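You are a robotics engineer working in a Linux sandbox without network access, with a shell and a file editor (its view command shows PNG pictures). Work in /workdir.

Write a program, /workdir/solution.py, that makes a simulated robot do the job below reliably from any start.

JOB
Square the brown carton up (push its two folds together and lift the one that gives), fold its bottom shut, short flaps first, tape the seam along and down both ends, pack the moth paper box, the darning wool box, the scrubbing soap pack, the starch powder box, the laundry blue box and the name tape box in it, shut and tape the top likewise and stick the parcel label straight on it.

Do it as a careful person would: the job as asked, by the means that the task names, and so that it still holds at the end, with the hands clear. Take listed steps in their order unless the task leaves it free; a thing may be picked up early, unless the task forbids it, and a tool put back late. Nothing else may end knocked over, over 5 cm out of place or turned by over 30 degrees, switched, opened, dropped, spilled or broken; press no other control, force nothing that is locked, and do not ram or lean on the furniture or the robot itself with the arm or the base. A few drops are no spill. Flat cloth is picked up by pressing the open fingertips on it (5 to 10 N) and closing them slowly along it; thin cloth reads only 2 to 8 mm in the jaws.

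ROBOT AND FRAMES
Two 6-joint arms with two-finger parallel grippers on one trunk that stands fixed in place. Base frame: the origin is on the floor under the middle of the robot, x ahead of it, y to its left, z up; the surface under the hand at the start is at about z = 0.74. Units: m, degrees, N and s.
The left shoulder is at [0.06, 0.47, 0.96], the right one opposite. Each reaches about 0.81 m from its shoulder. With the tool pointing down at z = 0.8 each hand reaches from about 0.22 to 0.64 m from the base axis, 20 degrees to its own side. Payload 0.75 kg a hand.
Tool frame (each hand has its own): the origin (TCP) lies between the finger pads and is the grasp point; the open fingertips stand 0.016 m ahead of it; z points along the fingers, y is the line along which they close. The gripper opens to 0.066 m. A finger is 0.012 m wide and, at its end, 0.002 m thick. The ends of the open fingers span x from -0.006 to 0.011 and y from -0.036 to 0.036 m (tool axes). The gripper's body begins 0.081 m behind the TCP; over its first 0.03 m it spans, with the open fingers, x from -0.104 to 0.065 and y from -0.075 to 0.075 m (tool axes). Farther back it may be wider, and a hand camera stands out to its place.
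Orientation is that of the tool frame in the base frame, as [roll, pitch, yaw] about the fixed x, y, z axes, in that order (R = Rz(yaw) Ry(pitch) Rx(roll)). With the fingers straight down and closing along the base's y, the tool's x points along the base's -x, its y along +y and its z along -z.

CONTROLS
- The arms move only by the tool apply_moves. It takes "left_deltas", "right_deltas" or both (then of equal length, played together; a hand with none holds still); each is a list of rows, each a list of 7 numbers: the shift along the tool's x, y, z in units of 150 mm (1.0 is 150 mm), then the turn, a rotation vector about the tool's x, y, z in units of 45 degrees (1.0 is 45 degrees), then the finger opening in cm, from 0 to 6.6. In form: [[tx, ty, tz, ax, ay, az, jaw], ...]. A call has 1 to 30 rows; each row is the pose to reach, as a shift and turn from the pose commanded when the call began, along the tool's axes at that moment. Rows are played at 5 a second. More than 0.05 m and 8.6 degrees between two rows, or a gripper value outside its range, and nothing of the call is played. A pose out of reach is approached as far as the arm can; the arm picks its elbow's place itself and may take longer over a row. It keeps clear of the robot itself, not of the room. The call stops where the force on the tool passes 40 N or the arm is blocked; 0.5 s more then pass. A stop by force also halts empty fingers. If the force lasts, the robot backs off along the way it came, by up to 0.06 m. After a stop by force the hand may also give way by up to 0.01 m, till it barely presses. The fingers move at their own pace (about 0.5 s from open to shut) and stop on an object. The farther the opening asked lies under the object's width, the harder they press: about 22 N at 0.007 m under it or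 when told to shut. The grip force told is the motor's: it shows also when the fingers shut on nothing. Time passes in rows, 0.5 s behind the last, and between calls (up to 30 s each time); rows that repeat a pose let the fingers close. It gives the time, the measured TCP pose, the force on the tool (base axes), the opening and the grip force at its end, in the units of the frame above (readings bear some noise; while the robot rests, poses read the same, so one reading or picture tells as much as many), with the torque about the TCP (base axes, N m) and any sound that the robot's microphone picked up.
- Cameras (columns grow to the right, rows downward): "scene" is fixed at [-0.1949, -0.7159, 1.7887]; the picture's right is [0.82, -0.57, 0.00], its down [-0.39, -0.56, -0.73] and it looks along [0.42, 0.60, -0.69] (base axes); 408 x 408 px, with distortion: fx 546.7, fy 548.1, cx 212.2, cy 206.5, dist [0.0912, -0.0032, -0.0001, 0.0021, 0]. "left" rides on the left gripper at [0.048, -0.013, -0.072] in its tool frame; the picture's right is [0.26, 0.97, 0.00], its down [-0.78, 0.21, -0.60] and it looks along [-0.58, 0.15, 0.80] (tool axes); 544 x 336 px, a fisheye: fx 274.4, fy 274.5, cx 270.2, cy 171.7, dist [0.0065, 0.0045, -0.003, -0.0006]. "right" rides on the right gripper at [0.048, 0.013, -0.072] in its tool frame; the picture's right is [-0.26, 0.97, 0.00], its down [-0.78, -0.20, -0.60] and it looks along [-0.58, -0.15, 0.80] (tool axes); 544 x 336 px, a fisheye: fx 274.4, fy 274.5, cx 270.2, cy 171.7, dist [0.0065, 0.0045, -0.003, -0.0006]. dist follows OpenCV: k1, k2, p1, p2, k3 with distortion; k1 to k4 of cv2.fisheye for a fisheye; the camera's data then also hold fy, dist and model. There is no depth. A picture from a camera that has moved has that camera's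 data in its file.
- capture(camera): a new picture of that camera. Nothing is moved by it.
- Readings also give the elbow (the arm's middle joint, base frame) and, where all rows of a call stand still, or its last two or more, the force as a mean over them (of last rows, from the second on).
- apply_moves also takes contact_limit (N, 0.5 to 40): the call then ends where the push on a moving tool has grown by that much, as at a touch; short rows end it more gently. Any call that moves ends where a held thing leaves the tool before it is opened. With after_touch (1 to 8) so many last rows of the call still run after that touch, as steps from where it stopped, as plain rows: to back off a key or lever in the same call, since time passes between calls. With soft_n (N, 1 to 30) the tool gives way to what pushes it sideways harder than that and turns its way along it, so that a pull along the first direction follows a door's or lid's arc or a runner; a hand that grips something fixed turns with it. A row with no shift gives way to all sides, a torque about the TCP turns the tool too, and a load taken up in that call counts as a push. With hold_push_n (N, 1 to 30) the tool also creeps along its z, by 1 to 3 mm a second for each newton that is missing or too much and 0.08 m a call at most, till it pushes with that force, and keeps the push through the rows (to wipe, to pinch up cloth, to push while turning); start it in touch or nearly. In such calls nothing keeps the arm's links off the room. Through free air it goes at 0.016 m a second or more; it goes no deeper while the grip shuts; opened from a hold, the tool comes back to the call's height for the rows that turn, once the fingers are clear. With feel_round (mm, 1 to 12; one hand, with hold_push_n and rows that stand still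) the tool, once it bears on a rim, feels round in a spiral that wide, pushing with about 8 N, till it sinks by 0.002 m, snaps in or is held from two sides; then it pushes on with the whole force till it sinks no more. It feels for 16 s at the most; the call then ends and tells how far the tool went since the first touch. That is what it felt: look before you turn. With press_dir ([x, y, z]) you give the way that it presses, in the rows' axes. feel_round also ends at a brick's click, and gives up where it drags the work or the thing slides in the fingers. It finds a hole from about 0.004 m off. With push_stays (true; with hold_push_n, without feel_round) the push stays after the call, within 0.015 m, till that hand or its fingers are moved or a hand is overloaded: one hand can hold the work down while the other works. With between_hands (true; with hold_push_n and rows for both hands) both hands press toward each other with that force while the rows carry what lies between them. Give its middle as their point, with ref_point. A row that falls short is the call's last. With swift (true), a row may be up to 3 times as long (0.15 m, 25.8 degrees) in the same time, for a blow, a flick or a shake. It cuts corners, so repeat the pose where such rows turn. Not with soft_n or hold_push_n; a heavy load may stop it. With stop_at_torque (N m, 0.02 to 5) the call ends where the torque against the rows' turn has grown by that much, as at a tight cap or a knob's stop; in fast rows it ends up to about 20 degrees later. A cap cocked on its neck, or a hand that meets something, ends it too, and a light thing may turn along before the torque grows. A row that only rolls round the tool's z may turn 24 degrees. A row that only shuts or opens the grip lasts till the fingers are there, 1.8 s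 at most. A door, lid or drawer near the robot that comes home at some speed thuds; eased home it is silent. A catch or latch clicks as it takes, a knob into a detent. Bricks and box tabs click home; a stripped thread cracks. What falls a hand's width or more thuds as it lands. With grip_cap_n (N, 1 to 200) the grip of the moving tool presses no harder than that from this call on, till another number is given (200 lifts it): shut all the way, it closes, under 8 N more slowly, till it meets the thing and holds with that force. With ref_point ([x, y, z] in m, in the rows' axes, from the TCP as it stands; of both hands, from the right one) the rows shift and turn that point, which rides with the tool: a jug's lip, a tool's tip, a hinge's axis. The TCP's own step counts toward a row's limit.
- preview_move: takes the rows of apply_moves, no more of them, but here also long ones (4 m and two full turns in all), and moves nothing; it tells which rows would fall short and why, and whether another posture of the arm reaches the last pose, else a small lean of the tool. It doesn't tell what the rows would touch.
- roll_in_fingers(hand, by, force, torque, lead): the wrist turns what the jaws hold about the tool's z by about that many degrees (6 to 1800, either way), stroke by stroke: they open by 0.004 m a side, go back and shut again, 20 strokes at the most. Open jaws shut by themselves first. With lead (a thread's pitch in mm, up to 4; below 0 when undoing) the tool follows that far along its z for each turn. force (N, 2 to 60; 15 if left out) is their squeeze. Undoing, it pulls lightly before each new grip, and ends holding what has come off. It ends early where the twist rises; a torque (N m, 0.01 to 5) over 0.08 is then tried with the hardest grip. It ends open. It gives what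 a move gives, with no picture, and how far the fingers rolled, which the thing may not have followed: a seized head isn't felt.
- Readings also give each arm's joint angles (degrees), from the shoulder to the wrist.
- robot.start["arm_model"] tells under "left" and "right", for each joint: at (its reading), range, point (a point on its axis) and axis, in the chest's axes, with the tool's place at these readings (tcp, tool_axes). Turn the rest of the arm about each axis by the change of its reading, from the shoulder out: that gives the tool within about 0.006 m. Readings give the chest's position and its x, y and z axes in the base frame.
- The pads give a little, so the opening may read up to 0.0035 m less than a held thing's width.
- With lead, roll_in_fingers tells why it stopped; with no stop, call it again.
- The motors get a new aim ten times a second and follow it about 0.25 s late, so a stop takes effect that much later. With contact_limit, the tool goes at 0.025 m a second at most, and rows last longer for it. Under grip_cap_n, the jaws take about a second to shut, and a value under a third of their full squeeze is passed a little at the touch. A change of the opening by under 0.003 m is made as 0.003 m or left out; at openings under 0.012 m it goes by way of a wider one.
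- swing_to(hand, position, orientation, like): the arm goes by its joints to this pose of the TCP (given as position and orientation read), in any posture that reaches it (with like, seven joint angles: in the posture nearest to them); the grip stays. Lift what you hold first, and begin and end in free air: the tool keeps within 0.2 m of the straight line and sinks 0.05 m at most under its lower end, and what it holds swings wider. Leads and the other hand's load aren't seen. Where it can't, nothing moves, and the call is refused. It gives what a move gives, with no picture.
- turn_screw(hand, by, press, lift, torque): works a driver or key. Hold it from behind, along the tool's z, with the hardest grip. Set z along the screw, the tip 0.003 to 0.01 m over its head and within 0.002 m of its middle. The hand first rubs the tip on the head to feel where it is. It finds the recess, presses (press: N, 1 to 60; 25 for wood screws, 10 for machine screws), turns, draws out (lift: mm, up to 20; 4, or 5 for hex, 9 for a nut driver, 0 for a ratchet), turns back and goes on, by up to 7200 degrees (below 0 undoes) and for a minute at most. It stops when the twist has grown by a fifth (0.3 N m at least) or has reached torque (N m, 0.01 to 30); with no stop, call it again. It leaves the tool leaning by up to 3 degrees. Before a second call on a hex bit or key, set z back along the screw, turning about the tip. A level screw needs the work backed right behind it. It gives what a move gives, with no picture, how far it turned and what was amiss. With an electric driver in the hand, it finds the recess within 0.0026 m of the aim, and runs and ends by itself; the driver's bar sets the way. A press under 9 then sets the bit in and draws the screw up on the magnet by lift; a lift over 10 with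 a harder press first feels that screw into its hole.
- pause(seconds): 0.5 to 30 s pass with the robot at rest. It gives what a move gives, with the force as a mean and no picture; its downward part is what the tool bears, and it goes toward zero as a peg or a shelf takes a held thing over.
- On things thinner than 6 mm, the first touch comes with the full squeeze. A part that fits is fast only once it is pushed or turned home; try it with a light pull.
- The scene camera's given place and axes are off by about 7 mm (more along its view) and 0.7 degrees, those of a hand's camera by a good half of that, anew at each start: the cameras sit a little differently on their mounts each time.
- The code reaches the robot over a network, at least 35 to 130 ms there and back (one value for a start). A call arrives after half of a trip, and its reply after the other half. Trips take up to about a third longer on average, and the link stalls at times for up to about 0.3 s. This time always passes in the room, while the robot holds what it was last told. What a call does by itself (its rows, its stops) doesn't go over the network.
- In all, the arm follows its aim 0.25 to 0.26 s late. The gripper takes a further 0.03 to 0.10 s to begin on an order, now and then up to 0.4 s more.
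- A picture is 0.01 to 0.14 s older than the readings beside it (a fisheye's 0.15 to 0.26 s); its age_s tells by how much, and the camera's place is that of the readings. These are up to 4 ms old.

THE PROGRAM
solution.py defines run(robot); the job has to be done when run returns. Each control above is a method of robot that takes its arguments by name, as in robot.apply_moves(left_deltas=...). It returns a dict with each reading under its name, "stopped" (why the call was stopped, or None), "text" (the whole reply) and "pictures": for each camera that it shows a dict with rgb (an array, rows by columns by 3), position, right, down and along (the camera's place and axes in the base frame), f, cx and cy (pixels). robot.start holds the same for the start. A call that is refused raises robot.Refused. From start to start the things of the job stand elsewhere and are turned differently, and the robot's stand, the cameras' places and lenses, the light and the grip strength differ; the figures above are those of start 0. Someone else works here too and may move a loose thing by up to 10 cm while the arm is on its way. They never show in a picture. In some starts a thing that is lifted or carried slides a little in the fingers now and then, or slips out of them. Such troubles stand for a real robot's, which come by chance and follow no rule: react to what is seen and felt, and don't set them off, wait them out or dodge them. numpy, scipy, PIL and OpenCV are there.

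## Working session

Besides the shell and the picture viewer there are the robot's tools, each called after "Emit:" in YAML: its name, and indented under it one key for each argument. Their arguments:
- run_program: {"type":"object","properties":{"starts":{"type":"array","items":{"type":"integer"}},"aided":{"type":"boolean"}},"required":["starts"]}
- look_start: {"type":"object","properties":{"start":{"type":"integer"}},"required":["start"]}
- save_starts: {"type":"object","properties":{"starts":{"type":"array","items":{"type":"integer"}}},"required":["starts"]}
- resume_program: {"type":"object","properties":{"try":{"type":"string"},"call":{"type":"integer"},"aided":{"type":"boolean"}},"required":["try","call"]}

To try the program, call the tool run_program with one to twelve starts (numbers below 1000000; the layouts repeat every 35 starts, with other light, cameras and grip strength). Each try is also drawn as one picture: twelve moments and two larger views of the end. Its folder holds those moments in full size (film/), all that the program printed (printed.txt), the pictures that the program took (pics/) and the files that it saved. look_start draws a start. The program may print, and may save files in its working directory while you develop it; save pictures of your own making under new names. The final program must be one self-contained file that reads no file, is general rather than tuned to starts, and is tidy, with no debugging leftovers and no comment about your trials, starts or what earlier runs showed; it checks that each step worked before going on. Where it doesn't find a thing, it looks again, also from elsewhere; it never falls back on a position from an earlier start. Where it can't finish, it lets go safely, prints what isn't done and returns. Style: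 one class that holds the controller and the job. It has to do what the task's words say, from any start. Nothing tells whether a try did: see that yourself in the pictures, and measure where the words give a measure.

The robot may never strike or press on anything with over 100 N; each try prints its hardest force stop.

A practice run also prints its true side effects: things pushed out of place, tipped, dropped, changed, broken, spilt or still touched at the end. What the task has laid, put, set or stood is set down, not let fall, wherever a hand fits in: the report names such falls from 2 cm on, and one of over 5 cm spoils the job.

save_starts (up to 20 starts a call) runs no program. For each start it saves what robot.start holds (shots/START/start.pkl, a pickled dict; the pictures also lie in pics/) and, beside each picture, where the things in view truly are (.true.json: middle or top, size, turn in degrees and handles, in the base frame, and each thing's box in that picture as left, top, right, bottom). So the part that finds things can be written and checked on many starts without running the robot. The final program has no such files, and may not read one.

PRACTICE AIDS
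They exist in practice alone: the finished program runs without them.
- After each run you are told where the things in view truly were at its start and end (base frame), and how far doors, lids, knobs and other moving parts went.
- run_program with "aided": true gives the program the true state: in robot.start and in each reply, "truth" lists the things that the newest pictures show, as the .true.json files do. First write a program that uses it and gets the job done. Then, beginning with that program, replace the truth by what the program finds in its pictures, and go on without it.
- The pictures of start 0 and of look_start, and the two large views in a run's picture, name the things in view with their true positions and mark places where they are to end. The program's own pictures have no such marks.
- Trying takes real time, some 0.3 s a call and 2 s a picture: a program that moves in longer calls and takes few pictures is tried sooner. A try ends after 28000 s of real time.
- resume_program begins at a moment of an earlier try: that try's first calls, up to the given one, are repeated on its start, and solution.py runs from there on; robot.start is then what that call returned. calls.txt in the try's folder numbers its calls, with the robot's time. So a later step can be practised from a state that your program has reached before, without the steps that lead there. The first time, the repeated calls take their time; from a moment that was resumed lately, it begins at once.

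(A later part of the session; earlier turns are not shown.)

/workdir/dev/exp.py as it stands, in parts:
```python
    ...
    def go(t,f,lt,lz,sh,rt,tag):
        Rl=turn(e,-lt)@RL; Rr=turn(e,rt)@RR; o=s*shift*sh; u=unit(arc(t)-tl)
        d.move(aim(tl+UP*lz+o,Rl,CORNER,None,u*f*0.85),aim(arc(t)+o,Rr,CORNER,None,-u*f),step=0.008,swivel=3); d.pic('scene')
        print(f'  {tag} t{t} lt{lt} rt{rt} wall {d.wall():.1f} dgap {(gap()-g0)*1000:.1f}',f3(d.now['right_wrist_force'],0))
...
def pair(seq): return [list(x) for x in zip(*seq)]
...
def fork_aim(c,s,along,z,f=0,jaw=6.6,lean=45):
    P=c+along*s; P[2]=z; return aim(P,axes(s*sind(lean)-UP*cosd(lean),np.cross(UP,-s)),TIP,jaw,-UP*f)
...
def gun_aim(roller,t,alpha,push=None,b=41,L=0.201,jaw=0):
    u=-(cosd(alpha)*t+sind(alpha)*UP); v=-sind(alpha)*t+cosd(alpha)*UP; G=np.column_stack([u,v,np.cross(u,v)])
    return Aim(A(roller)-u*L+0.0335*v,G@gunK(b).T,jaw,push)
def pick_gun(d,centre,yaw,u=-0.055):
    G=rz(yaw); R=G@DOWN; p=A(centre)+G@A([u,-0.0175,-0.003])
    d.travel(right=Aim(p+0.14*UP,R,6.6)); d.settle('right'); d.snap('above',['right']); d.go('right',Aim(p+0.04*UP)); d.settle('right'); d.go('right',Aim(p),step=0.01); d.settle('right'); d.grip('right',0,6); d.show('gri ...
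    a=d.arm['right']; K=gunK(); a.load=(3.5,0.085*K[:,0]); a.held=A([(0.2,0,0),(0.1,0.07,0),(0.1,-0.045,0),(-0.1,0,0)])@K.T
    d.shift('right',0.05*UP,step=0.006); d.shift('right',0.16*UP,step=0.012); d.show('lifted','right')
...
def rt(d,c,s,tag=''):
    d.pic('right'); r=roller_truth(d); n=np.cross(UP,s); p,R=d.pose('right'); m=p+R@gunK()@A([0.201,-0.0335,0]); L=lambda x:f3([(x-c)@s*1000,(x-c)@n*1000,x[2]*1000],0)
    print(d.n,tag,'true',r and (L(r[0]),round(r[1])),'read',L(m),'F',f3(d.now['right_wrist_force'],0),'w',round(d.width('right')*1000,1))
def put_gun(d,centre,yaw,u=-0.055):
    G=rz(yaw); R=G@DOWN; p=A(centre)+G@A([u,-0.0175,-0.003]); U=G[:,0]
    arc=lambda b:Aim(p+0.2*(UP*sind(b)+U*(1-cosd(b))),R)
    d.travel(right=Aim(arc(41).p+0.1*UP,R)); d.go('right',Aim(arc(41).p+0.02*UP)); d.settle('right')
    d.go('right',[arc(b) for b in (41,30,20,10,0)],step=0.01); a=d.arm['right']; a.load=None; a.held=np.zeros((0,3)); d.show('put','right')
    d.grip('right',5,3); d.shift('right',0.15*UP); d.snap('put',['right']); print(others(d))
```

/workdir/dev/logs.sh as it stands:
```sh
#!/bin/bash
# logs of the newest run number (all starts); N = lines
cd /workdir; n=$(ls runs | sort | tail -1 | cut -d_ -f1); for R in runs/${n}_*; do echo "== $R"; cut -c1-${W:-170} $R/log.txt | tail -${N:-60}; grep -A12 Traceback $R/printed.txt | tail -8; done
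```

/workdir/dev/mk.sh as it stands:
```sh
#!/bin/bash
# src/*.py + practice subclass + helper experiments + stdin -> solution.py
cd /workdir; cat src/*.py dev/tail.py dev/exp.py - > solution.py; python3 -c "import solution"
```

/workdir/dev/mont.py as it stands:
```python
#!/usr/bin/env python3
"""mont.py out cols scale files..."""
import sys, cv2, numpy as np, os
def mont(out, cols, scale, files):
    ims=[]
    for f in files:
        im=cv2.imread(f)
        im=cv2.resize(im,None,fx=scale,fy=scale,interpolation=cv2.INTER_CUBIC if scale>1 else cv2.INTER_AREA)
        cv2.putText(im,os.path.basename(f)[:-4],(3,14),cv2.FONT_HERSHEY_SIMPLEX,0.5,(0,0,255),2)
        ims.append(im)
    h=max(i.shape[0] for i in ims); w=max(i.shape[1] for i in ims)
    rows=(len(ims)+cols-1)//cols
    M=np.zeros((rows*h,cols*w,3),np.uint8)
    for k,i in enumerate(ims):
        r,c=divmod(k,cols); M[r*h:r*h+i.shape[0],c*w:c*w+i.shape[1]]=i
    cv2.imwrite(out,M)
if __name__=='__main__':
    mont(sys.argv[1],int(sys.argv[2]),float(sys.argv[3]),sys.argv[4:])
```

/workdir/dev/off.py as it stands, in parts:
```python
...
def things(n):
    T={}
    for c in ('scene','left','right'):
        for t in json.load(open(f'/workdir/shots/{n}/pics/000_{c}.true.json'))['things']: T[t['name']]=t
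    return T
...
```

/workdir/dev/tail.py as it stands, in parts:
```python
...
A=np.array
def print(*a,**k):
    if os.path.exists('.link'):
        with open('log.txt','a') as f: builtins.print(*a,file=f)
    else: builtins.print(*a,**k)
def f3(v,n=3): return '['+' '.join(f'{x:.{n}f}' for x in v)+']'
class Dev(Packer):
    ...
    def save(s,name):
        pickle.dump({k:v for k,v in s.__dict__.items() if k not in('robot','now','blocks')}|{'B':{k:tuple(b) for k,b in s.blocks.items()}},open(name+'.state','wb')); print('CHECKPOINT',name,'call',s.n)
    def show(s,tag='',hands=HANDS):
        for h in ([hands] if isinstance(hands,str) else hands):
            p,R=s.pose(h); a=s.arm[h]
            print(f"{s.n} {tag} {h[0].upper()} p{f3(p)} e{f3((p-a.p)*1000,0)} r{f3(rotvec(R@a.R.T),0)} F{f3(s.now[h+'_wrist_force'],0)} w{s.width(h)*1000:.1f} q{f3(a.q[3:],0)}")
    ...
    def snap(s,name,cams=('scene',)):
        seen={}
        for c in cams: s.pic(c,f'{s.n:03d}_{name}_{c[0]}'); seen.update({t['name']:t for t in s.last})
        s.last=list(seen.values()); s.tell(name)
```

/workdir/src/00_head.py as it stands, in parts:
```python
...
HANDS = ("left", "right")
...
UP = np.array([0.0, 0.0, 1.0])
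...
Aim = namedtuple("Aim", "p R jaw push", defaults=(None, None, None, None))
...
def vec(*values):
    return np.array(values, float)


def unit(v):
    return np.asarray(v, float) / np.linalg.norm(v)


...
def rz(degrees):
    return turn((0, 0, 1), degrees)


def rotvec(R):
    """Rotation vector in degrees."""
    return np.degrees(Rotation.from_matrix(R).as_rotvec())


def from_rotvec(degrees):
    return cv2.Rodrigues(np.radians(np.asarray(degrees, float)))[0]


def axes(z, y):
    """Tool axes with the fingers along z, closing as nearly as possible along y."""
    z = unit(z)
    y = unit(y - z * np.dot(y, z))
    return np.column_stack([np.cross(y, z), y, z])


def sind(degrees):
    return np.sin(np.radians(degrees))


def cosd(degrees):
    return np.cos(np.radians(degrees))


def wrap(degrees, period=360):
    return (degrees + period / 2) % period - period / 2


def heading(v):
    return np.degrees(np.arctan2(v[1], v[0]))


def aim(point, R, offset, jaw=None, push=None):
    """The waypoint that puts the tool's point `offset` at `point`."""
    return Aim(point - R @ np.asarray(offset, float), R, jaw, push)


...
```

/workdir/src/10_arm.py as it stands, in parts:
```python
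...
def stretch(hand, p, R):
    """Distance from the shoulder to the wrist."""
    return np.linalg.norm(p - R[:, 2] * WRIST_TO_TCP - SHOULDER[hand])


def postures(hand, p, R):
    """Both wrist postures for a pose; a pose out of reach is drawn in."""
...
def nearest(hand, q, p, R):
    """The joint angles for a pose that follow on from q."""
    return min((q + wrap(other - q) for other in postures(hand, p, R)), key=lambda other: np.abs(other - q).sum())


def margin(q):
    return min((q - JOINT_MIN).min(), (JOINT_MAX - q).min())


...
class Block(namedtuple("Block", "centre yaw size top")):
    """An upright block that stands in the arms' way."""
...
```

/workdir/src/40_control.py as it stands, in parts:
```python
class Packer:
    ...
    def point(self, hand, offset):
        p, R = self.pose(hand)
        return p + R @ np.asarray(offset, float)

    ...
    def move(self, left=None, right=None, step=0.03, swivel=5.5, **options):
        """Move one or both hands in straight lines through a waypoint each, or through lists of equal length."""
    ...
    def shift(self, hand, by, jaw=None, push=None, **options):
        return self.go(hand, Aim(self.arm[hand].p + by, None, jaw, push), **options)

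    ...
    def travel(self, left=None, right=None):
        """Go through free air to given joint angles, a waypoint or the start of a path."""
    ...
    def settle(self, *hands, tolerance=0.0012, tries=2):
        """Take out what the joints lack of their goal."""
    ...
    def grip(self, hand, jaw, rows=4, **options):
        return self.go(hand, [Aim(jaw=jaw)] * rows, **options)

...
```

View /workdir/tmp/m.png

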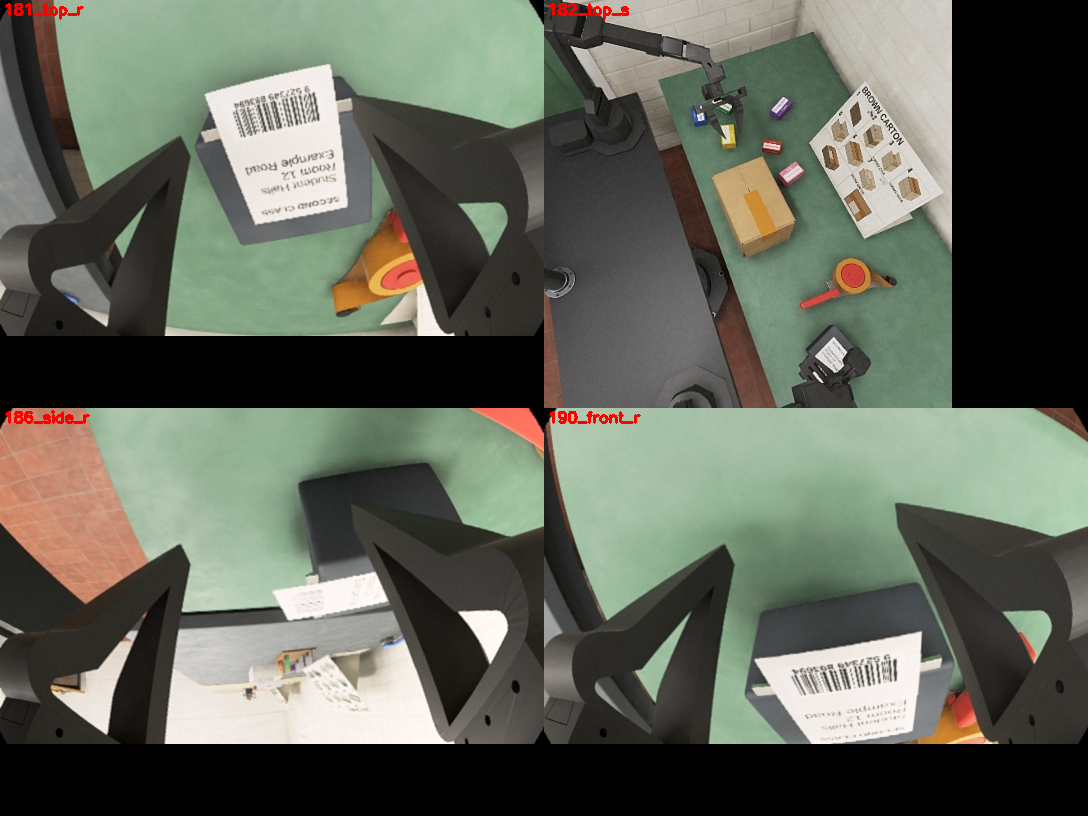

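```bash
cd /workdir; python3 - <<'E'
exec(open('dev/off.py').read())
for n in range(35):
    T=things(n); l=T.get('parcel label'); g=T.get('red tape gun'); c=T.get('brown carton')
    its=[t for k,t in T.items() if k.endswith(('box','pack'))]
    far=max(np.hypot(t['centre'][0]-.06,t['centre'][1]-.47) for t in its)
    F=lambda t:t and f"{t['centre'][0]:.2f} {t['centre'][1]:.2f} {t['yaw']:.0f}"
    print(n,'C',F(c),'L',F(l),'G',F(g),'far %.2f'%far,'miny %.2f'%min(t['centre'][1] for t in its),len(its))
E
cat >> dev/exp.py <<'E'
def lab(d): return [(t['centre'],t['yaw'],t['tilt'],t.get('foot_top_z')) for t in d.last if t['name']=='parcel label']
def eye(h,at,frm):
    z=unit(at-frm); sg=1 if h=='right' else -1; C=np.column_stack([[-0.26*sg,0.97,0],[-0.78,-0.2*sg,-0.6],[-0.58,-0.15*sg,0.8]])
    r=unit(np.cross(z,UP)); return [Aim(frm-R@A([0.048,0.013*sg,-0.072]),R,6.6) for R in (Rotation.from_matrix(np.column_stack([k*r,np.cross(z,k*r),z])@np.linalg.inv(C)).as_matrix() for k in (1,-1))]
E
dev/mk.sh <<'E'
def run(robot):
    d=Dev(robot,'048_start5/half'); L=A([0.446,-0.499,0.815]); u=rz(19)[:,0]; v=np.cross(UP,u); g=20
    z=u*cosd(g)-UP*sind(g); R=axes(z,UP); P=L-0.057*u+0.012*u
    a=lambda back,up=0,jaw=2.4:aim(P-back*u+up*UP,R,TIP,jaw)
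    print(postures('right',*a(0.03)[:2]))
    d.travel(right=[a(0.04,0.1),a(0.04),a(0)]); d.go('right',a(0.03)); d.settle('right'); d.snap('before',['right']); d.show('','right')
    d.go('right',a(0),step=0.006); d.settle('right'); d.snap('at',['right']); d.grip('right',0,6); d.snap('grip',['right']); d.show('grip','right'); print(lab(d))
    d.go('right',a(0.03,0.01,0),step=0.005); d.snap('pull',['right']); d.show('pull','right');print(lab(d))
    d.go('right',a(0.03,0.08,0),step=0.01); d.snap('up',['right','scene']); d.show('up','right');print(lab(d)); d.save('label')
E
```

```text
0 C None L 0.34 -0.34 -122 G None far 0.61 miny 0.37 6
1 C None L 0.51 -0.46 -90 G None far 0.65 miny 0.17 6
2 C 0.41 0.16 -92 L 0.58 -0.39 -115 G None far 0.68 miny 0.33 6
3 C 0.45 0.18 -90 L 0.51 -0.35 -90 G None far 0.61 miny 0.29 6
4 C 0.31 0.02 -87 L 0.57 -0.51 -91 G None far 0.66 miny 0.21 6
5 C 0.40 0.07 -79 L 0.45 -0.50 -71 G None far 0.65 miny 0.11 6
6 C 0.40 0.14 -87 L 0.47 -0.44 -103 G 0.41 -0.24 22 far 0.65 miny 0.14 6
7 C 0.34 0.06 -83 L 0.45 -0.55 -67 G None far 0.66 miny 0.03 6
8 C 0.42 0.15 -87 L 0.42 -0.43 -116 G None far 0.68 miny 0.17 6
9 C 0.40 0.04 -90 L 0.46 -0.51 -90 G None far 0.57 miny 0.21 6
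10 C 0.43 0.08 -88 L 0.47 -0.46 -124 G None far 0.61 miny 0.26 6
11 C 0.38 0.10 -84 L 0.60 -0.43 -97 G None far 0.58 miny 0.23 6
12 C None L 0.62 -0.36 -93 G None far 0.59 miny 0.37 6
13 C 0.36 0.00 -80 L 0.36 -0.55 -58 G None far 0.63 miny 0.22 6
14 C 0.36 0.02 -83 L 0.44 -0.52 -125 G None far 0.72 miny -0.04 6
15 C 0.47 0.10 -93 L 0.59 -0.46 -122 G 0.46 -0.27 -7 far 0.69 miny 0.22 6
16 C 0.37 0.07 -75 L 0.37 -0.48 -115 G None far 0.60 miny 0.26 6
17 C 0.50 0.04 -90 L 0.56 -0.51 -90 G None far 0.63 miny 0.19 6
18 C 0.49 0.05 -90 L 0.63 -0.46 -89 G None far 0.67 miny 0.23 6
19 C 0.35 0.14 -54 L 0.38 -0.45 -53 G None far 0.63 miny 0.16 6
20 C 0.42 0.04 -90 L 0.33 -0.51 -83 G None far 0.59 miny 0.26 6
21 C 0.40 0.06 -94 L 0.38 -0.50 -97 G None far 0.64 miny 0.23 6
22 C 0.39 0.11 -84 L 0.50 -0.46 -89 G None far 0.66 miny 0.16 6
23 C 0.43 0.08 -92 L 0.47 -0.45 -89 G None far 0.63 miny 0.25 6
24 C 0.40 0.18 -90 L 0.46 -0.35 -90 G 0.42 -0.20 4 far 0.58 miny 0.20 6
25 C 0.45 0.09 -90 L 0.51 -0.46 -90 G None far 0.64 miny 0.21 6
26 C 0.45 0.14 -90 L 0.51 -0.41 -90 G None far 0.57 miny 0.30 6
27 C 0.41 0.13 -65 L 0.57 -0.47 -70 G None far 0.60 miny 0.24 6
28 C 0.40 0.13 -67 L 0.56 -0.49 -84 G None far 0.59 miny 0.25 6
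29 C 0.43 0.12 -74 L 0.65 -0.41 -116 G None far 0.67 miny 0.23 6
30 C 0.45 0.09 -90 L 0.51 -0.46 -90 G None far 0.67 miny 0.14 6
31 C 0.40 0.18 -90 L 0.46 -0.35 -90 G None far 0.54 miny 0.37 6
32 C 0.40 0.26 -72 L 0.46 -0.37 -85 G 0.44 -0.20 5 far 0.69 miny 0.12 6
33 C None L 0.53 -0.45 -89 G None far 0.66 miny 0.21 6
34 C 0.45 -0.01 -90 L 0.51 -0.56 -90 G None far 0.79 miny -0.07 6
```

Emit:
resume_program:
  try: "048_start5"
  call: 180
  aided: true

```text
start 5: the program ran to its end; ended at 315 s after 15 calls; force stops 0; side effects: post label is still touched; picture: runs/050_start5/film.png
truly, at the start (base frame, m): brown carton middle [0.403, 0.074, 0.742], turned -79.0 degrees; moth paper box middle [0.477, 0.498, 0.752], turned 127.0 degrees; brown carton inside top [0.359, 0.066, 0.828], turned -79.0 degrees; darning wool box middle [0.687, 0.393, 0.755], turned 31.0 degrees; scrubbing soap pack middle [0.443, 0.347, 0.757], turned 75.0 degrees; starch powder box middle [0.604, 0.106, 0.759], turned -163.0 degrees; laundry blue box middle [0.366, 0.48, 0.755], turned -98.0 degrees; name tape box middle [0.585, 0.244, 0.753], turned 147.0 degrees; parcel label middle [0.446, -0.499, 0.815], turned -71.0 degrees; brown carton front bottom flap middle [0.311, 0.057, 0.742], turned to 0.0 degrees (shut 90.0, open 0.0); brown carton left bottom flap middle [0.308, 0.092, 0.749], turned to 0.0 degrees (shut 90.0, open 0.0); brown carton back bottom flap middle [0.342, -0.11, 0.752], turned to 0.0 degrees (shut 90.0, open 0.0); brown carton left wall middle [0.396, 0.109, 0.749], turned to 2.0 degrees (shut 90.0, open 0.0); brown carton back wall middle [0.434, -0.093, 0.752], turned to 178.0 degrees (shut 90.0, open 0.0); brown carton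 left top flap middle [0.485, 0.125, 0.749], turned to 0.0 degrees (shut 90.0, open 0.0); brown carton front top flap middle [0.495, 0.092, 0.742], turned to 0.0 degrees (shut 90.0, open 0.0)
truly, at the end (base frame, m): brown carton middle [0.325, 0.0, 0.876], turned -88.0 degrees; moth paper box middle [0.477, 0.498, 0.752], turned 127.0 degrees; brown carton inside top [0.412, 0.004, 0.921], turned -88.0 degrees; darning wool box middle [0.687, 0.393, 0.755], turned 31.0 degrees; scrubbing soap pack middle [0.443, 0.347, 0.757], turned 75.0 degrees; starch powder box middle [0.604, 0.106, 0.759], turned -163.0 degrees; laundry blue box middle [0.366, 0.48, 0.755], turned -98.0 degrees; name tape box middle [0.585, 0.244, 0.753], turned 147.0 degrees; parcel label middle [0.408, -0.507, 0.873], turned -70.0 degrees; brown carton left bottom flap middle [0.409, 0.083, 0.923], turned to 90.0 degrees (shut 90.0, open 0.0); label feeder middle [0.47, -0.49, 0.777], turned -71.0 degrees; brown carton left wall middle [0.407, 0.126, 0.876], turned to 90.1 degrees (shut 90.0, open 0.0); brown carton back bottom flap middle [0.456, 0.006, 0.927], turned to 90.3 degrees (shut 90.0, open 0.0); brown carton front bottom flap middle [0.368, 0.002, 0.927], turned to 90.2 degrees (shut 90.0, open 0.0); brown carton back wall middle [0.499, 0.008, 0.876], turned to 89.9 degrees (shut 90.0, open 0.0); brown carton right bottom flap middle [0.415, -0.075, 0.923], turned to 90.0 degrees (shut 90.0, open 0.0)
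truly, parts that move: brown carton front bottom flap turns from 90 (shut) to 0 (open) degrees: 0 at the start, 0 to 90.2 on the way, 90.2 at the end; brown carton left bottom flap turns from 90 (shut) to 0 (open) degrees: 0 at the start, 0 to 90 on the way, 90 at the end; brown carton back bottom flap turns from 90 (shut) to 0 (open) degrees: 0 at the start, 0 to 90.3 on the way, 90.3 at the end; brown carton left wall turns from 90 (shut) to 0 (open) degrees: 2 at the start, 2 to 90.1 on the way, 90.1 at the end; brown carton back wall turns from 90 (shut) to 0 (open) degrees: 178 at the start, 89.9 to 178 on the way, 89.9 at the end; brown carton left top flap turns from 90 (shut) to 0 (open) degrees: 0 at the start, 0 to 0 on the way, 0 at the end; brown carton front top flap turns from 90 (shut) to 0 (open) degrees: 0 at the start, 0 to 0 on the way, 0 at the end; brown carton right wall turns from 90 (shut) to 0 (open) degrees: 90.1 at the start, 90.1 to 90.1 on the way, 90.1 at the end
```

```bash
cd /workdir; dev/logs.sh | grep -v '   T '; R=runs/$(ls runs | tail -1); python3 dev/mont.py tmp/m.png 2 1 $R/*_[rs].png
```

```text
== runs/050_start5
[array([-44.50557419,  30.70297235, 155.20731756, 118.26633693,
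        72.72034421, -95.53840248]), array([-44.50557419,  30.70297235, 155.20731756, -61.73366307,
       -72.72034421,  84.46159752])]
184  R p[0.362 -0.531 0.821] e[0 -0 1] r[-0 -0 0] F[1 1 2] w23.8 q[118 73 -96]
190 grip R p[0.391 -0.520 0.824] e[1 1 3] r[-0 -1 -0] F[1 -1 2] w0.0 q[125 72 -92]
[([0.446, -0.499, 0.821], -71.0, 0, [0.815, 0.827])]
192 pull R p[0.361 -0.528 0.830] e[-1 2 -0] r[-0 -0 0] F[1 -1 -3] w0.0 q[118 72 -93]
[([0.416, -0.506, 0.825], -70.0, 8, [0.815, 0.834])]
195 up R p[0.360 -0.528 0.899] e[-1 2 -2] r[0 0 0] F[1 -0 -3] w0.0 q[109 63 -72]
[([0.408, -0.507, 0.873], -70.0, 34, [0.844, 0.902])]
CHECKPOINT label call 195
```

View /workdir/tmp/m.png

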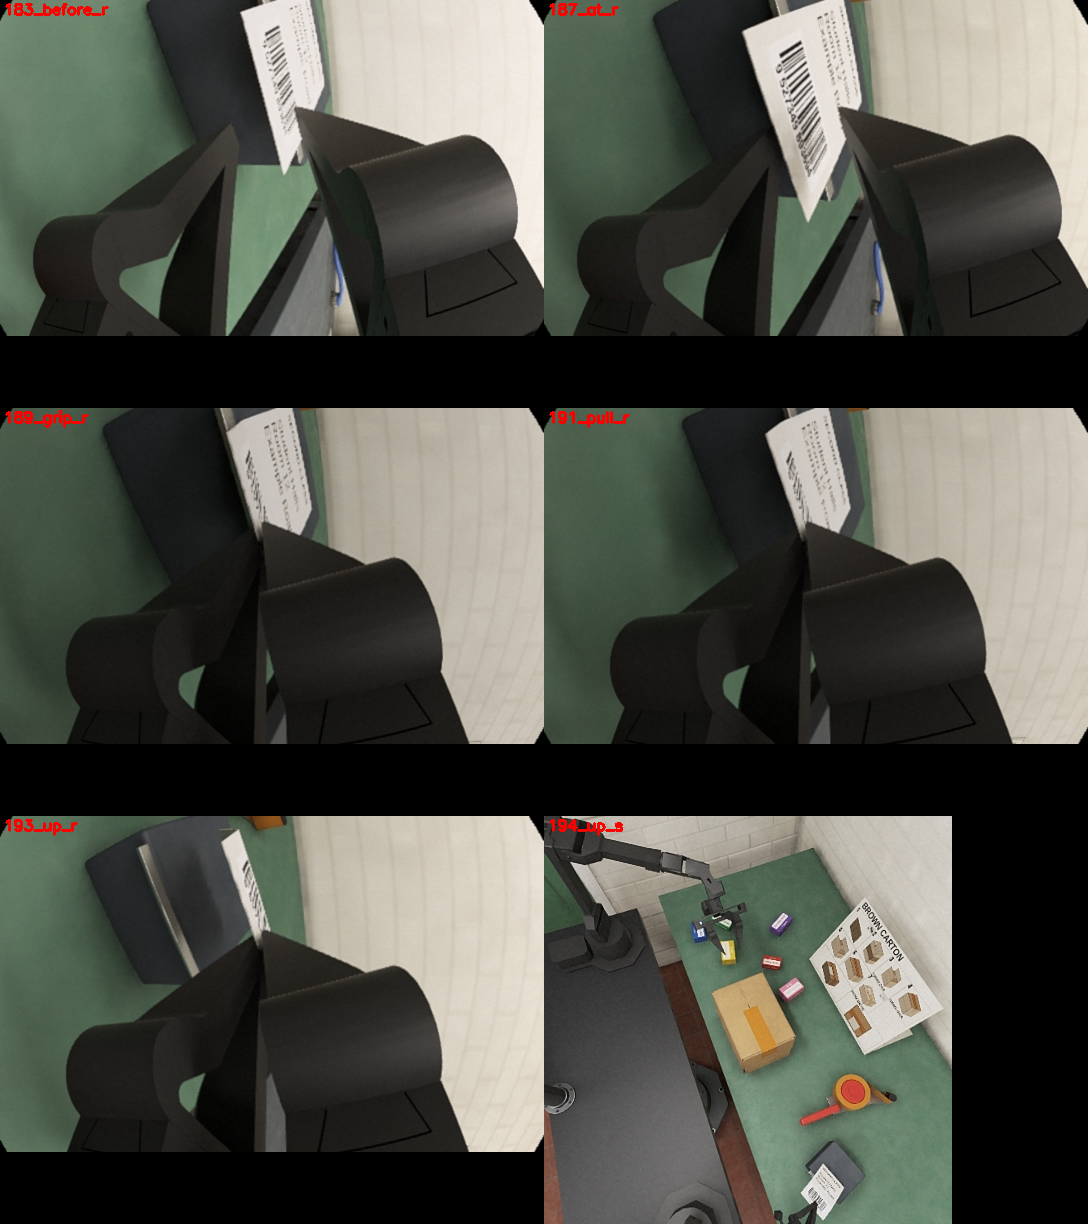

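```bash
cd /workdir
dev/mk.sh <<'E'
def run(robot):
    d=Dev(robot,'050_start5/label'); c=A([0.412,0.004,0.929]); s=rz(-88)[:,0]; t=-s; n=np.cross(UP,s)
    F=c+0.0*s-0.035*n
    def a(ang,g=22,up=0,jaw=0,back=0): return aim(F-(0.102*cosd(ang)+back)*t+UP*(0.102*sind(ang)+up),axes(t*cosd(g)-UP*sind(g),UP),TIP,jaw)
    d.travel(left=Aim(c+0.13*t+0.08*UP-0.035*n,axes(s*0.7-UP*0.7,-n),0),right=[a(36,up=0.06),a(36),a(3)]); d.settle('right')
    def see(tag): d.snap(tag,['left']); print(tag,lab(d),f3(d.point('right',TIP)))
    see('high'); d.go('right',a(36,up=0.005),step=0.01); see('touch'); d.go('right',[a(x) for x in (30,20,10,4)],step=0.006); d.settle('right'); see('laid'); d.snap('laid',['right'])
    R=axes(s*0.5-UP*0.86,-n); p=lambda x,up,f=0:aim(F+x*s+UP*up,R,TIP,0,-UP*f)
    d.go('left',p(0.02,0.03)); d.go('left',[p(0.02,0),p(0.02,0,5)],step=0.006); d.go('left',p(0.07,0,5),step=0.008); see('pressed'); d.save('pressed')
    d.go('right',[a(4,jaw=0.8)]*3); d.go('right',a(4,jaw=0.8,back=0.03),step=0.005); see('free'); d.snap('free',['right'])
    d.go('left',p(0.07,0.06)); d.go('right',a(4,jaw=0.8,back=0.1,up=0.04)); see('off'); d.snap('off',['scene'])
E
```

```text
(no output)
```

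Emit:
resume_program:
  try: "050_start5"
  call: 195
  aided: true

```text
start 5: the program ran to its end; ended at 338 s after 22 calls; force stops 0; side effects: none; picture: runs/051_start5/film.png
truly, at the start (base frame, m): brown carton middle [0.403, 0.074, 0.742], turned -79.0 degrees; moth paper box middle [0.477, 0.498, 0.752], turned 127.0 degrees; brown carton inside top [0.359, 0.066, 0.828], turned -79.0 degrees; darning wool box middle [0.687, 0.393, 0.755], turned 31.0 degrees; scrubbing soap pack middle [0.443, 0.347, 0.757], turned 75.0 degrees; starch powder box middle [0.604, 0.106, 0.759], turned -163.0 degrees; laundry blue box middle [0.366, 0.48, 0.755], turned -98.0 degrees; name tape box middle [0.585, 0.244, 0.753], turned 147.0 degrees; parcel label middle [0.446, -0.499, 0.815], turned -71.0 degrees; brown carton front bottom flap middle [0.311, 0.057, 0.742], turned to 0.0 degrees (shut 90.0, open 0.0); brown carton left bottom flap middle [0.308, 0.092, 0.749], turned to 0.0 degrees (shut 90.0, open 0.0); brown carton back bottom flap middle [0.342, -0.11, 0.752], turned to 0.0 degrees (shut 90.0, open 0.0); brown carton left wall middle [0.396, 0.109, 0.749], turned to 2.0 degrees (shut 90.0, open 0.0); brown carton back wall middle [0.434, -0.093, 0.752], turned to 178.0 degrees (shut 90.0, open 0.0); brown carton left top flap middle [0.485, 0.125, 0.749], turned to 0.0 degrees (shut 90.0, open 0.0); brown carton front top flap middle [0.495, 0.092, 0.742], turned to 0.0 degrees (shut 90.0, open 0.0)
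truly, at the end (base frame, m): brown carton middle [0.327, -0.002, 0.876], turned -88.0 degrees; moth paper box middle [0.477, 0.498, 0.752], turned 127.0 degrees; brown carton inside top [0.414, 0.001, 0.921], turned -88.0 degrees; darning wool box middle [0.687, 0.393, 0.755], turned 31.0 degrees; scrubbing soap pack middle [0.443, 0.347, 0.757], turned 75.0 degrees; starch powder box middle [0.604, 0.106, 0.759], turned -163.0 degrees; laundry blue box middle [0.366, 0.48, 0.755], turned -98.0 degrees; name tape box middle [0.585, 0.244, 0.753], turned 147.0 degrees; parcel label middle [0.38, -0.061, 0.93], turned 3.0 degrees; brown carton right bottom flap middle [0.416, -0.077, 0.923], turned to 90.0 degrees (shut 90.0, open 0.0); brown carton front bottom flap middle [0.37, 0.0, 0.927], turned to 90.2 degrees (shut 90.0, open 0.0); brown carton back bottom flap middle [0.458, 0.003, 0.927], turned to 90.2 degrees (shut 90.0, open 0.0); brown carton right wall middle [0.418, -0.12, 0.876], turned to 90.1 degrees (shut 90.0, open 0.0); brown carton left bottom flap middle [0.412, 0.08, 0.923], turned to 90.0 degrees (shut 90.0, open 0.0); brown carton back wall middle [0.501, 0.005, 0.876], turned to 89.9 degrees (shut 90.0, open 0.0); brown carton right top flap middle [0.418, -0.12, 0.787], turned to -0.0 degrees (shut 90.0, open 0.0)
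truly, parts that move: brown carton front bottom flap turns from 90 (shut) to 0 (open) degrees: 0 at the start, 0 to 90.2 on the way, 90.2 at the end; brown carton left bottom flap turns from 90 (shut) to 0 (open) degrees: 0 at the start, 0 to 90 on the way, 90 at the end; brown carton back bottom flap turns from 90 (shut) to 0 (open) degrees: 0 at the start, 0 to 90.3 on the way, 90.2 at the end; brown carton left wall turns from 90 (shut) to 0 (open) degrees: 2 at the start, 2 to 90.1 on the way, 90.1 at the end; brown carton back wall turns from 90 (shut) to 0 (open) degrees: 178 at the start, 89.9 to 178 on the way, 89.9 at the end; brown carton left top flap turns from 90 (shut) to 0 (open) degrees: 0 at the start, 0 to 0 on the way, 0 at the end; brown carton front top flap turns from 90 (shut) to 0 (open) degrees: 0 at the start, 0 to 0 on the way, 0 at the end; brown carton right wall turns from 90 (shut) to 0 (open) degrees: 90.1 at the start, 90.1 to 90.1 on the way, 90.1 at the end
```

```bash
cd /workdir; dev/logs.sh | grep -v '   T '; R=runs/$(ls runs | tail -1); python3 dev/mont.py tmp/m.png 3 0.75 $R/*_[lrs].png
```

```text
== runs/051_start5
high [([0.376, -0.047, 1.026], 4.0, 36, [0.995, 1.057])] [0.380 -0.080 1.049]
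touch [([0.378, -0.047, 0.971], 4.0, 36, [0.941, 1.002])] [0.381 -0.080 0.994]
laid [([0.378, -0.058, 0.937], 3.0, 1, [0.929, 0.945])] [0.381 -0.100 0.936]
pressed [([0.38, -0.06, 0.936], 3.0, 0, [0.929, 0.943])] [0.384 -0.101 0.935]
CHECKPOINT pressed call 209
free [([0.38, -0.061, 0.93], 3.0, 0, [0.929, 0.931])] [0.381 -0.131 0.933]
off [([0.38, -0.061, 0.93], 3.0, 0, [0.929, 0.931])] [0.384 -0.200 0.973]
```

View /workdir/tmp/m.png

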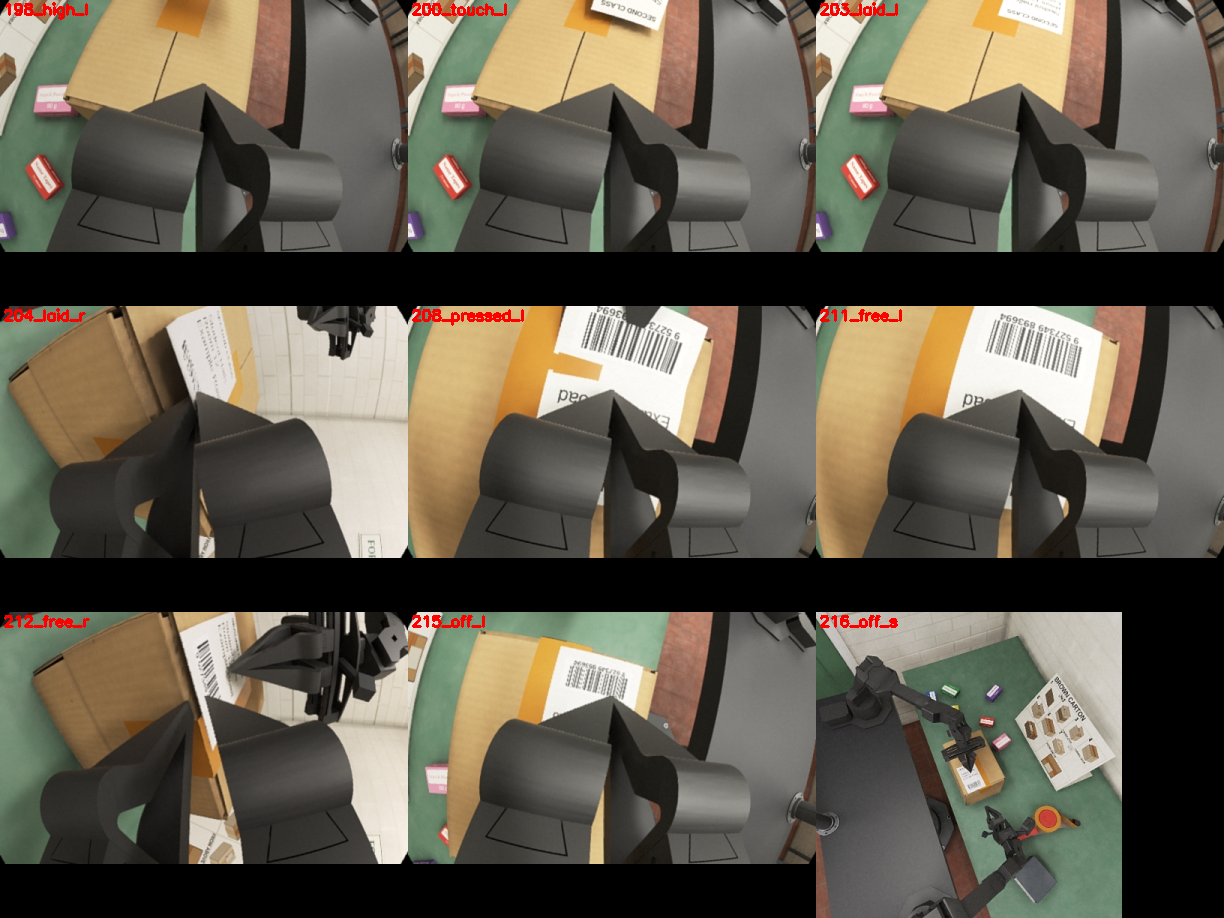

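```bash
cd /workdir
cat >> dev/exp.py <<'E'
def inside(d):
    t=[t for t in d.last if t['name']=='brown carton inside'][0]; c=A(t['top'],float); c[2]=0; return c,rz(wrap(t['yaw']+90,180)-90)[:,0]
def couple(c,z,az,half,lever,off,sense=1,flip=1):
    """left finger on the wall whose outward normal has azimuth az"""
    nrm=rz(az)[:,0]; r=nrm*(half+off)+np.cross(UP,nrm)*lever*sense; out=[]
    for k in (1,-1):
        out.append(aim(c+k*r+UP*z,axes(vec(0,-k*0.707,-0.707),vec(k*flip,0,0)),TIP,0))
    return out
def spin(d,c,s,top):
    az=heading(s)+90
    for half,lever,a0,a1 in ((0.0875,0.09,az,90),(0.1225,0.06,0,90)):
        at=lambda a,gap=0,up=0:couple(c,top-0.03+up,a,half,lever,gap+0.003+0.008*cosd(a))
        path=[at(a0,0.02,0.06),at(a0,0.02)]+[at(a) for a in np.linspace(a0,a1,10)]+[at(a1,0.02),at(a1,0.03,0.06)]
        for h,p in zip(HANDS,pair(path)): print(h,[(round(m),round(q5),round(st,3)) for m,q5,st,Q in track(h,p)])
        d.travel(*pair(path)); d.move(*path[1]); d.settle(*HANDS); d.move(*pair(path[2:-2]),step=0.012); d.show('turned'); d.move(*pair(path[-2:])); d.snap('spin')
def track(h,path):
    res=[]
    for q in postures(h,*path[0][:2]):
        Q=[q]; st=0
        for a,b in zip(path,path[1:]):
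            sp=rotvec(a.R.T@b.R)
            for t in np.linspace(0.2,1,5):
                p,R=a.p+t*(b.p-a.p),a.R@from_rotvec(t*sp); Q.append(nearest(h,Q[-1],p,R)); st=max(st,stretch(h,p,R))
        Q=A(Q); res.append((min(margin(q) for q in Q),np.abs(Q[:,4]).min(),st,Q))
    return res
def strip(d,c,s,top,gun,yaw):
    t=-s; P=lambda a,z:c+a*s+UP*(top+z); g=lambda a,z,al,f=ZERO:gun_aim(P(a,z),t,al,f)
    pick_gun(d,gun,yaw)
    path=[g(0.17,0.06,105),g(0.15,-0.048,105),g(0.13,-0.048,105),g(0.115,-0.048,105,t*6),g(0.115,-0.003,105,t*6),g(0.12,0.012,105,t*4),g(0.12,0.032,105),g(0.09,0.032,105),g(0.09,0.017,105,-5*UP),g(0.05,0.017,110,-5*UP),g(-0.02,0.017,115,-5*UP),g(-0.02,0.17,115),g(0.2,0.17,110)]
    print([(round(m),round(q5),round(st,3)) for m,q5,st,Q in track('right',path)])
    d.travel(right=path); d.go('right',path[1]); d.settle('right'); rt(d,c,s,'before'); d.go('right',path[2:-2],step=0.006); rt(d,c,s,'end'); d.go('right',path[-2],step=0.012); d.go('right',path[-1]); put_gun(d,gun,yaw)
def pin(d,c,s,top):
    d.travel(left=fork_aim(c,s,-0.07,top+0.05,0,4.5)); d.go('left',fork_aim(c,s,-0.07,top,0,4.5),step=0.008); d.go('left',fork_aim(c,s,-0.07,top,22,4.5))
def unpin(d,s): d.shift('left',0.1*UP,push=ZERO); d.shift('left',-0.1*s)
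E
sed -i '/^def track/,$d' dev/off.py
dev/mk.sh <<'E'
def run(robot):
    d=Dev(robot,'048_start5/half'); c=A([0.412,0.004,0]); s=rz(-88)[:,0]
    d.blocks['carton']=Block(c,0,(0.3,0.3),0.93)
    spin(d,c,s,0.928); c,s=inside(d); print(c,heading(s)); d.blocks['carton']=Block(c,heading(s),(0.245,0.175),0.93); d.save('spun')
    pin(d,c,s,0.928); strip(d,c,s,0.928,[0.594,-0.318,0.769],0); unpin(d,s); d.save('taped'); d.snap('taped')
E
```

```text
(no output)
```

Emit:
resume_program:
  try: "048_start5"
  call: 180
  aided: true

```text
start 5: the program ran to its end; ended at 410 s after 52 calls; force stops 0; side effects: none; picture: runs/052_start5/film.png
truly, at the start (base frame, m): brown carton middle [0.403, 0.074, 0.742], turned -79.0 degrees; moth paper box middle [0.477, 0.498, 0.752], turned 127.0 degrees; brown carton inside top [0.359, 0.066, 0.828], turned -79.0 degrees; darning wool box middle [0.687, 0.393, 0.755], turned 31.0 degrees; scrubbing soap pack middle [0.443, 0.347, 0.757], turned 75.0 degrees; starch powder box middle [0.604, 0.106, 0.759], turned -163.0 degrees; laundry blue box middle [0.366, 0.48, 0.755], turned -98.0 degrees; name tape box middle [0.585, 0.244, 0.753], turned 147.0 degrees; parcel label middle [0.446, -0.499, 0.815], turned -71.0 degrees; brown carton front bottom flap middle [0.311, 0.057, 0.742], turned to 0.0 degrees (shut 90.0, open 0.0); brown carton left bottom flap middle [0.308, 0.092, 0.749], turned to 0.0 degrees (shut 90.0, open 0.0); brown carton back bottom flap middle [0.342, -0.11, 0.752], turned to 0.0 degrees (shut 90.0, open 0.0); brown carton left wall middle [0.396, 0.109, 0.749], turned to 2.0 degrees (shut 90.0, open 0.0); brown carton back wall middle [0.434, -0.093, 0.752], turned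 to 178.0 degrees (shut 90.0, open 0.0); brown carton left top flap middle [0.485, 0.125, 0.749], turned to 0.0 degrees (shut 90.0, open 0.0); brown carton front top flap middle [0.495, 0.092, 0.742], turned to 0.0 degrees (shut 90.0, open 0.0)
truly, at the end (base frame, m): brown carton middle [0.491, 0.003, 0.876], turned 90.0 degrees; moth paper box middle [0.477, 0.498, 0.752], turned 127.0 degrees; brown carton inside top [0.404, 0.003, 0.921], turned 90.0 degrees; darning wool box middle [0.687, 0.393, 0.755], turned 31.0 degrees; scrubbing soap pack middle [0.443, 0.347, 0.757], turned 75.0 degrees; starch powder box middle [0.604, 0.106, 0.759], turned -163.0 degrees; laundry blue box middle [0.366, 0.48, 0.755], turned -98.0 degrees; name tape box middle [0.585, 0.244, 0.753], turned 147.0 degrees; parcel label middle [0.446, -0.499, 0.815], turned -71.0 degrees; brown carton right bottom flap middle [0.404, 0.081, 0.923], turned to 90.0 degrees (shut 90.0, open 0.0); red tape gun middle [0.593, -0.317, 0.769], turned 2.0 degrees; brown carton right wall middle [0.403, 0.125, 0.876], turned to 90.1 degrees (shut 90.0, open 0.0); label feeder middle [0.47, -0.49, 0.777], turned -71.0 degrees; brown carton front bottom flap middle [0.448, 0.003, 0.927], turned to 90.3 degrees (shut 90.0, open 0.0); brown carton back bottom flap middle [0.36, 0.002, 0.927], turned to 90.1 degrees (shut 90.0, open 0.0); brown carton left wall middle [0.405, -0.119, 0.876], turned to 90.1 degrees (shut 90.0, open 0.0)
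truly, parts that move: brown carton front bottom flap turns from 90 (shut) to 0 (open) degrees: 0 at the start, 0 to 90.3 on the way, 90.3 at the end; brown carton left bottom flap turns from 90 (shut) to 0 (open) degrees: 0 at the start, 0 to 90 on the way, 90 at the end; brown carton back bottom flap turns from 90 (shut) to 0 (open) degrees: 0 at the start, 0 to 90.3 on the way, 90.1 at the end; brown carton left wall turns from 90 (shut) to 0 (open) degrees: 2 at the start, 2 to 90.1 on the way, 90.1 at the end; brown carton back wall turns from 90 (shut) to 0 (open) degrees: 178 at the start, 89.9 to 178 on the way, 89.9 at the end; brown carton left top flap turns from 90 (shut) to 0 (open) degrees: 0 at the start, 0 to 0 on the way, 0 at the end; brown carton front top flap turns from 90 (shut) to 0 (open) degrees: 0 at the start, 0 to 0.4 on the way, 0.4 at the end; brown carton right wall turns from 90 (shut) to 0 (open) degrees: 90.1 at the start, 90.1 to 90.1 on the way, 90.1 at the end
```

```bash
cd /workdir; dev/logs.sh; R=runs/$(ls runs | tail -1); python3 dev/mont.py tmp/m.png 3 1 $R/*_s.png
```

```text
== runs/052_start5
left [(31, 36, np.float64(0.536)), (31, 36, np.float64(0.536))]
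right [(34, 33, np.float64(0.51)), (34, 33, np.float64(0.51))]
186 turned L p[0.323 0.104 0.911] e[1 0 0] r[0 -0 -0] F[4 -1 -1] w0.0 q[65 36 -99]
186 turned R p[0.501 -0.097 0.910] e[-1 -1 -1] r[-0 0 0] F[-4 -2 0] w0.0 q[50 55 -88]
   T spin C[0.418 -0.082 0.876] yaw0.0 tilt90 babo=90 bawa=90 frbo=90 frto=0 in[0.417 0.004 0.921] y0 lebo=90 lewa=90 ribo=90 riwa=90
left [(19, 42, np.float64(0.583)), (19, 42, np.float64(0.583))]
right [(42, 27, np.float64(0.47)), (42, 27, np.float64(0.47))]
194 turned L p[0.352 0.137 0.914] e[-0 -2 3] r[-0 0 -0] F[3 -1 -2] w0.0 q[63 42 -103]
194 turned R p[0.472 -0.134 0.912] e[0 -2 1] r[-1 0 0] F[-3 -3 0] w0.0 q[53 53 -95]
   T spin C[0.491 0.003 0.876] yaw90.0 tilt90 babo=90 frbo=90 in[0.404 0.003 0.921] y90 lebo=90 leto=0 lewa=90 ribo=90 riwa=90
[0.404 0.003 0.   ] -90.0
CHECKPOINT spun call 196
   T above C[0.491 0.003 0.876] yaw90.0 tilt90 babo=90 bawa=90 frbo=90 in[0.404 0.003 0.921] y90 lebo=90 ribo=90 riwa=90
209 grip R p[0.543 -0.335 0.769] e[5 1 4] r[0 -0 0] F[0 -0 -0] w21.7 q[0 56 16]
211 lifted R p[0.539 -0.337 0.976] e[-0 -1 0] r[-0 0 0] F[0 0 -5] w21.7 q[0 87 16]
[(37, 39, np.float64(0.567)), (9, 39, np.float64(0.567))]
216 before true ('[156 2 879]', 104) read [150 0 882] F [1 0 -5] w 21.7
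  >> 217 heard: rip, rip, rip
  >> 218 heard: rip, rip
219 end true ('[-13 5 941]', 113) read [-22 2 950] F [-2 -3 -1] w 21.7
  >> 220 heard: snap
226 put R p[0.541 -0.335 0.770] e[2 1 4] r[0 -1 1] F[1 -0 1] w21.7 q[0 56 16]
   T put C[0.491 0.003 0.876] yaw90.0 tilt90 babo=90 bawa=90 frbo=90 in[0.404 0.003 0.921] y90 lebo=90 ribo=90 riwa=90
[{'name': 'red tape gun', 'centre': [0.593, -0.317, 0.769], 'size': [0.307, 0.125, 0.058], 'yaw': 2.0, 'tilt': 0, 'foot_top_z': [0.74, 0.798], 'handles': [[0.5, -0.337, 0
CHECKPOINT taped call 231
   T taped C[0.491 0.003 0.876] yaw90.0 tilt90 babo=90 frbo=90 in[0.404 0.003 0.921] y90 lewa=90 ribo=90 riwa=90
```

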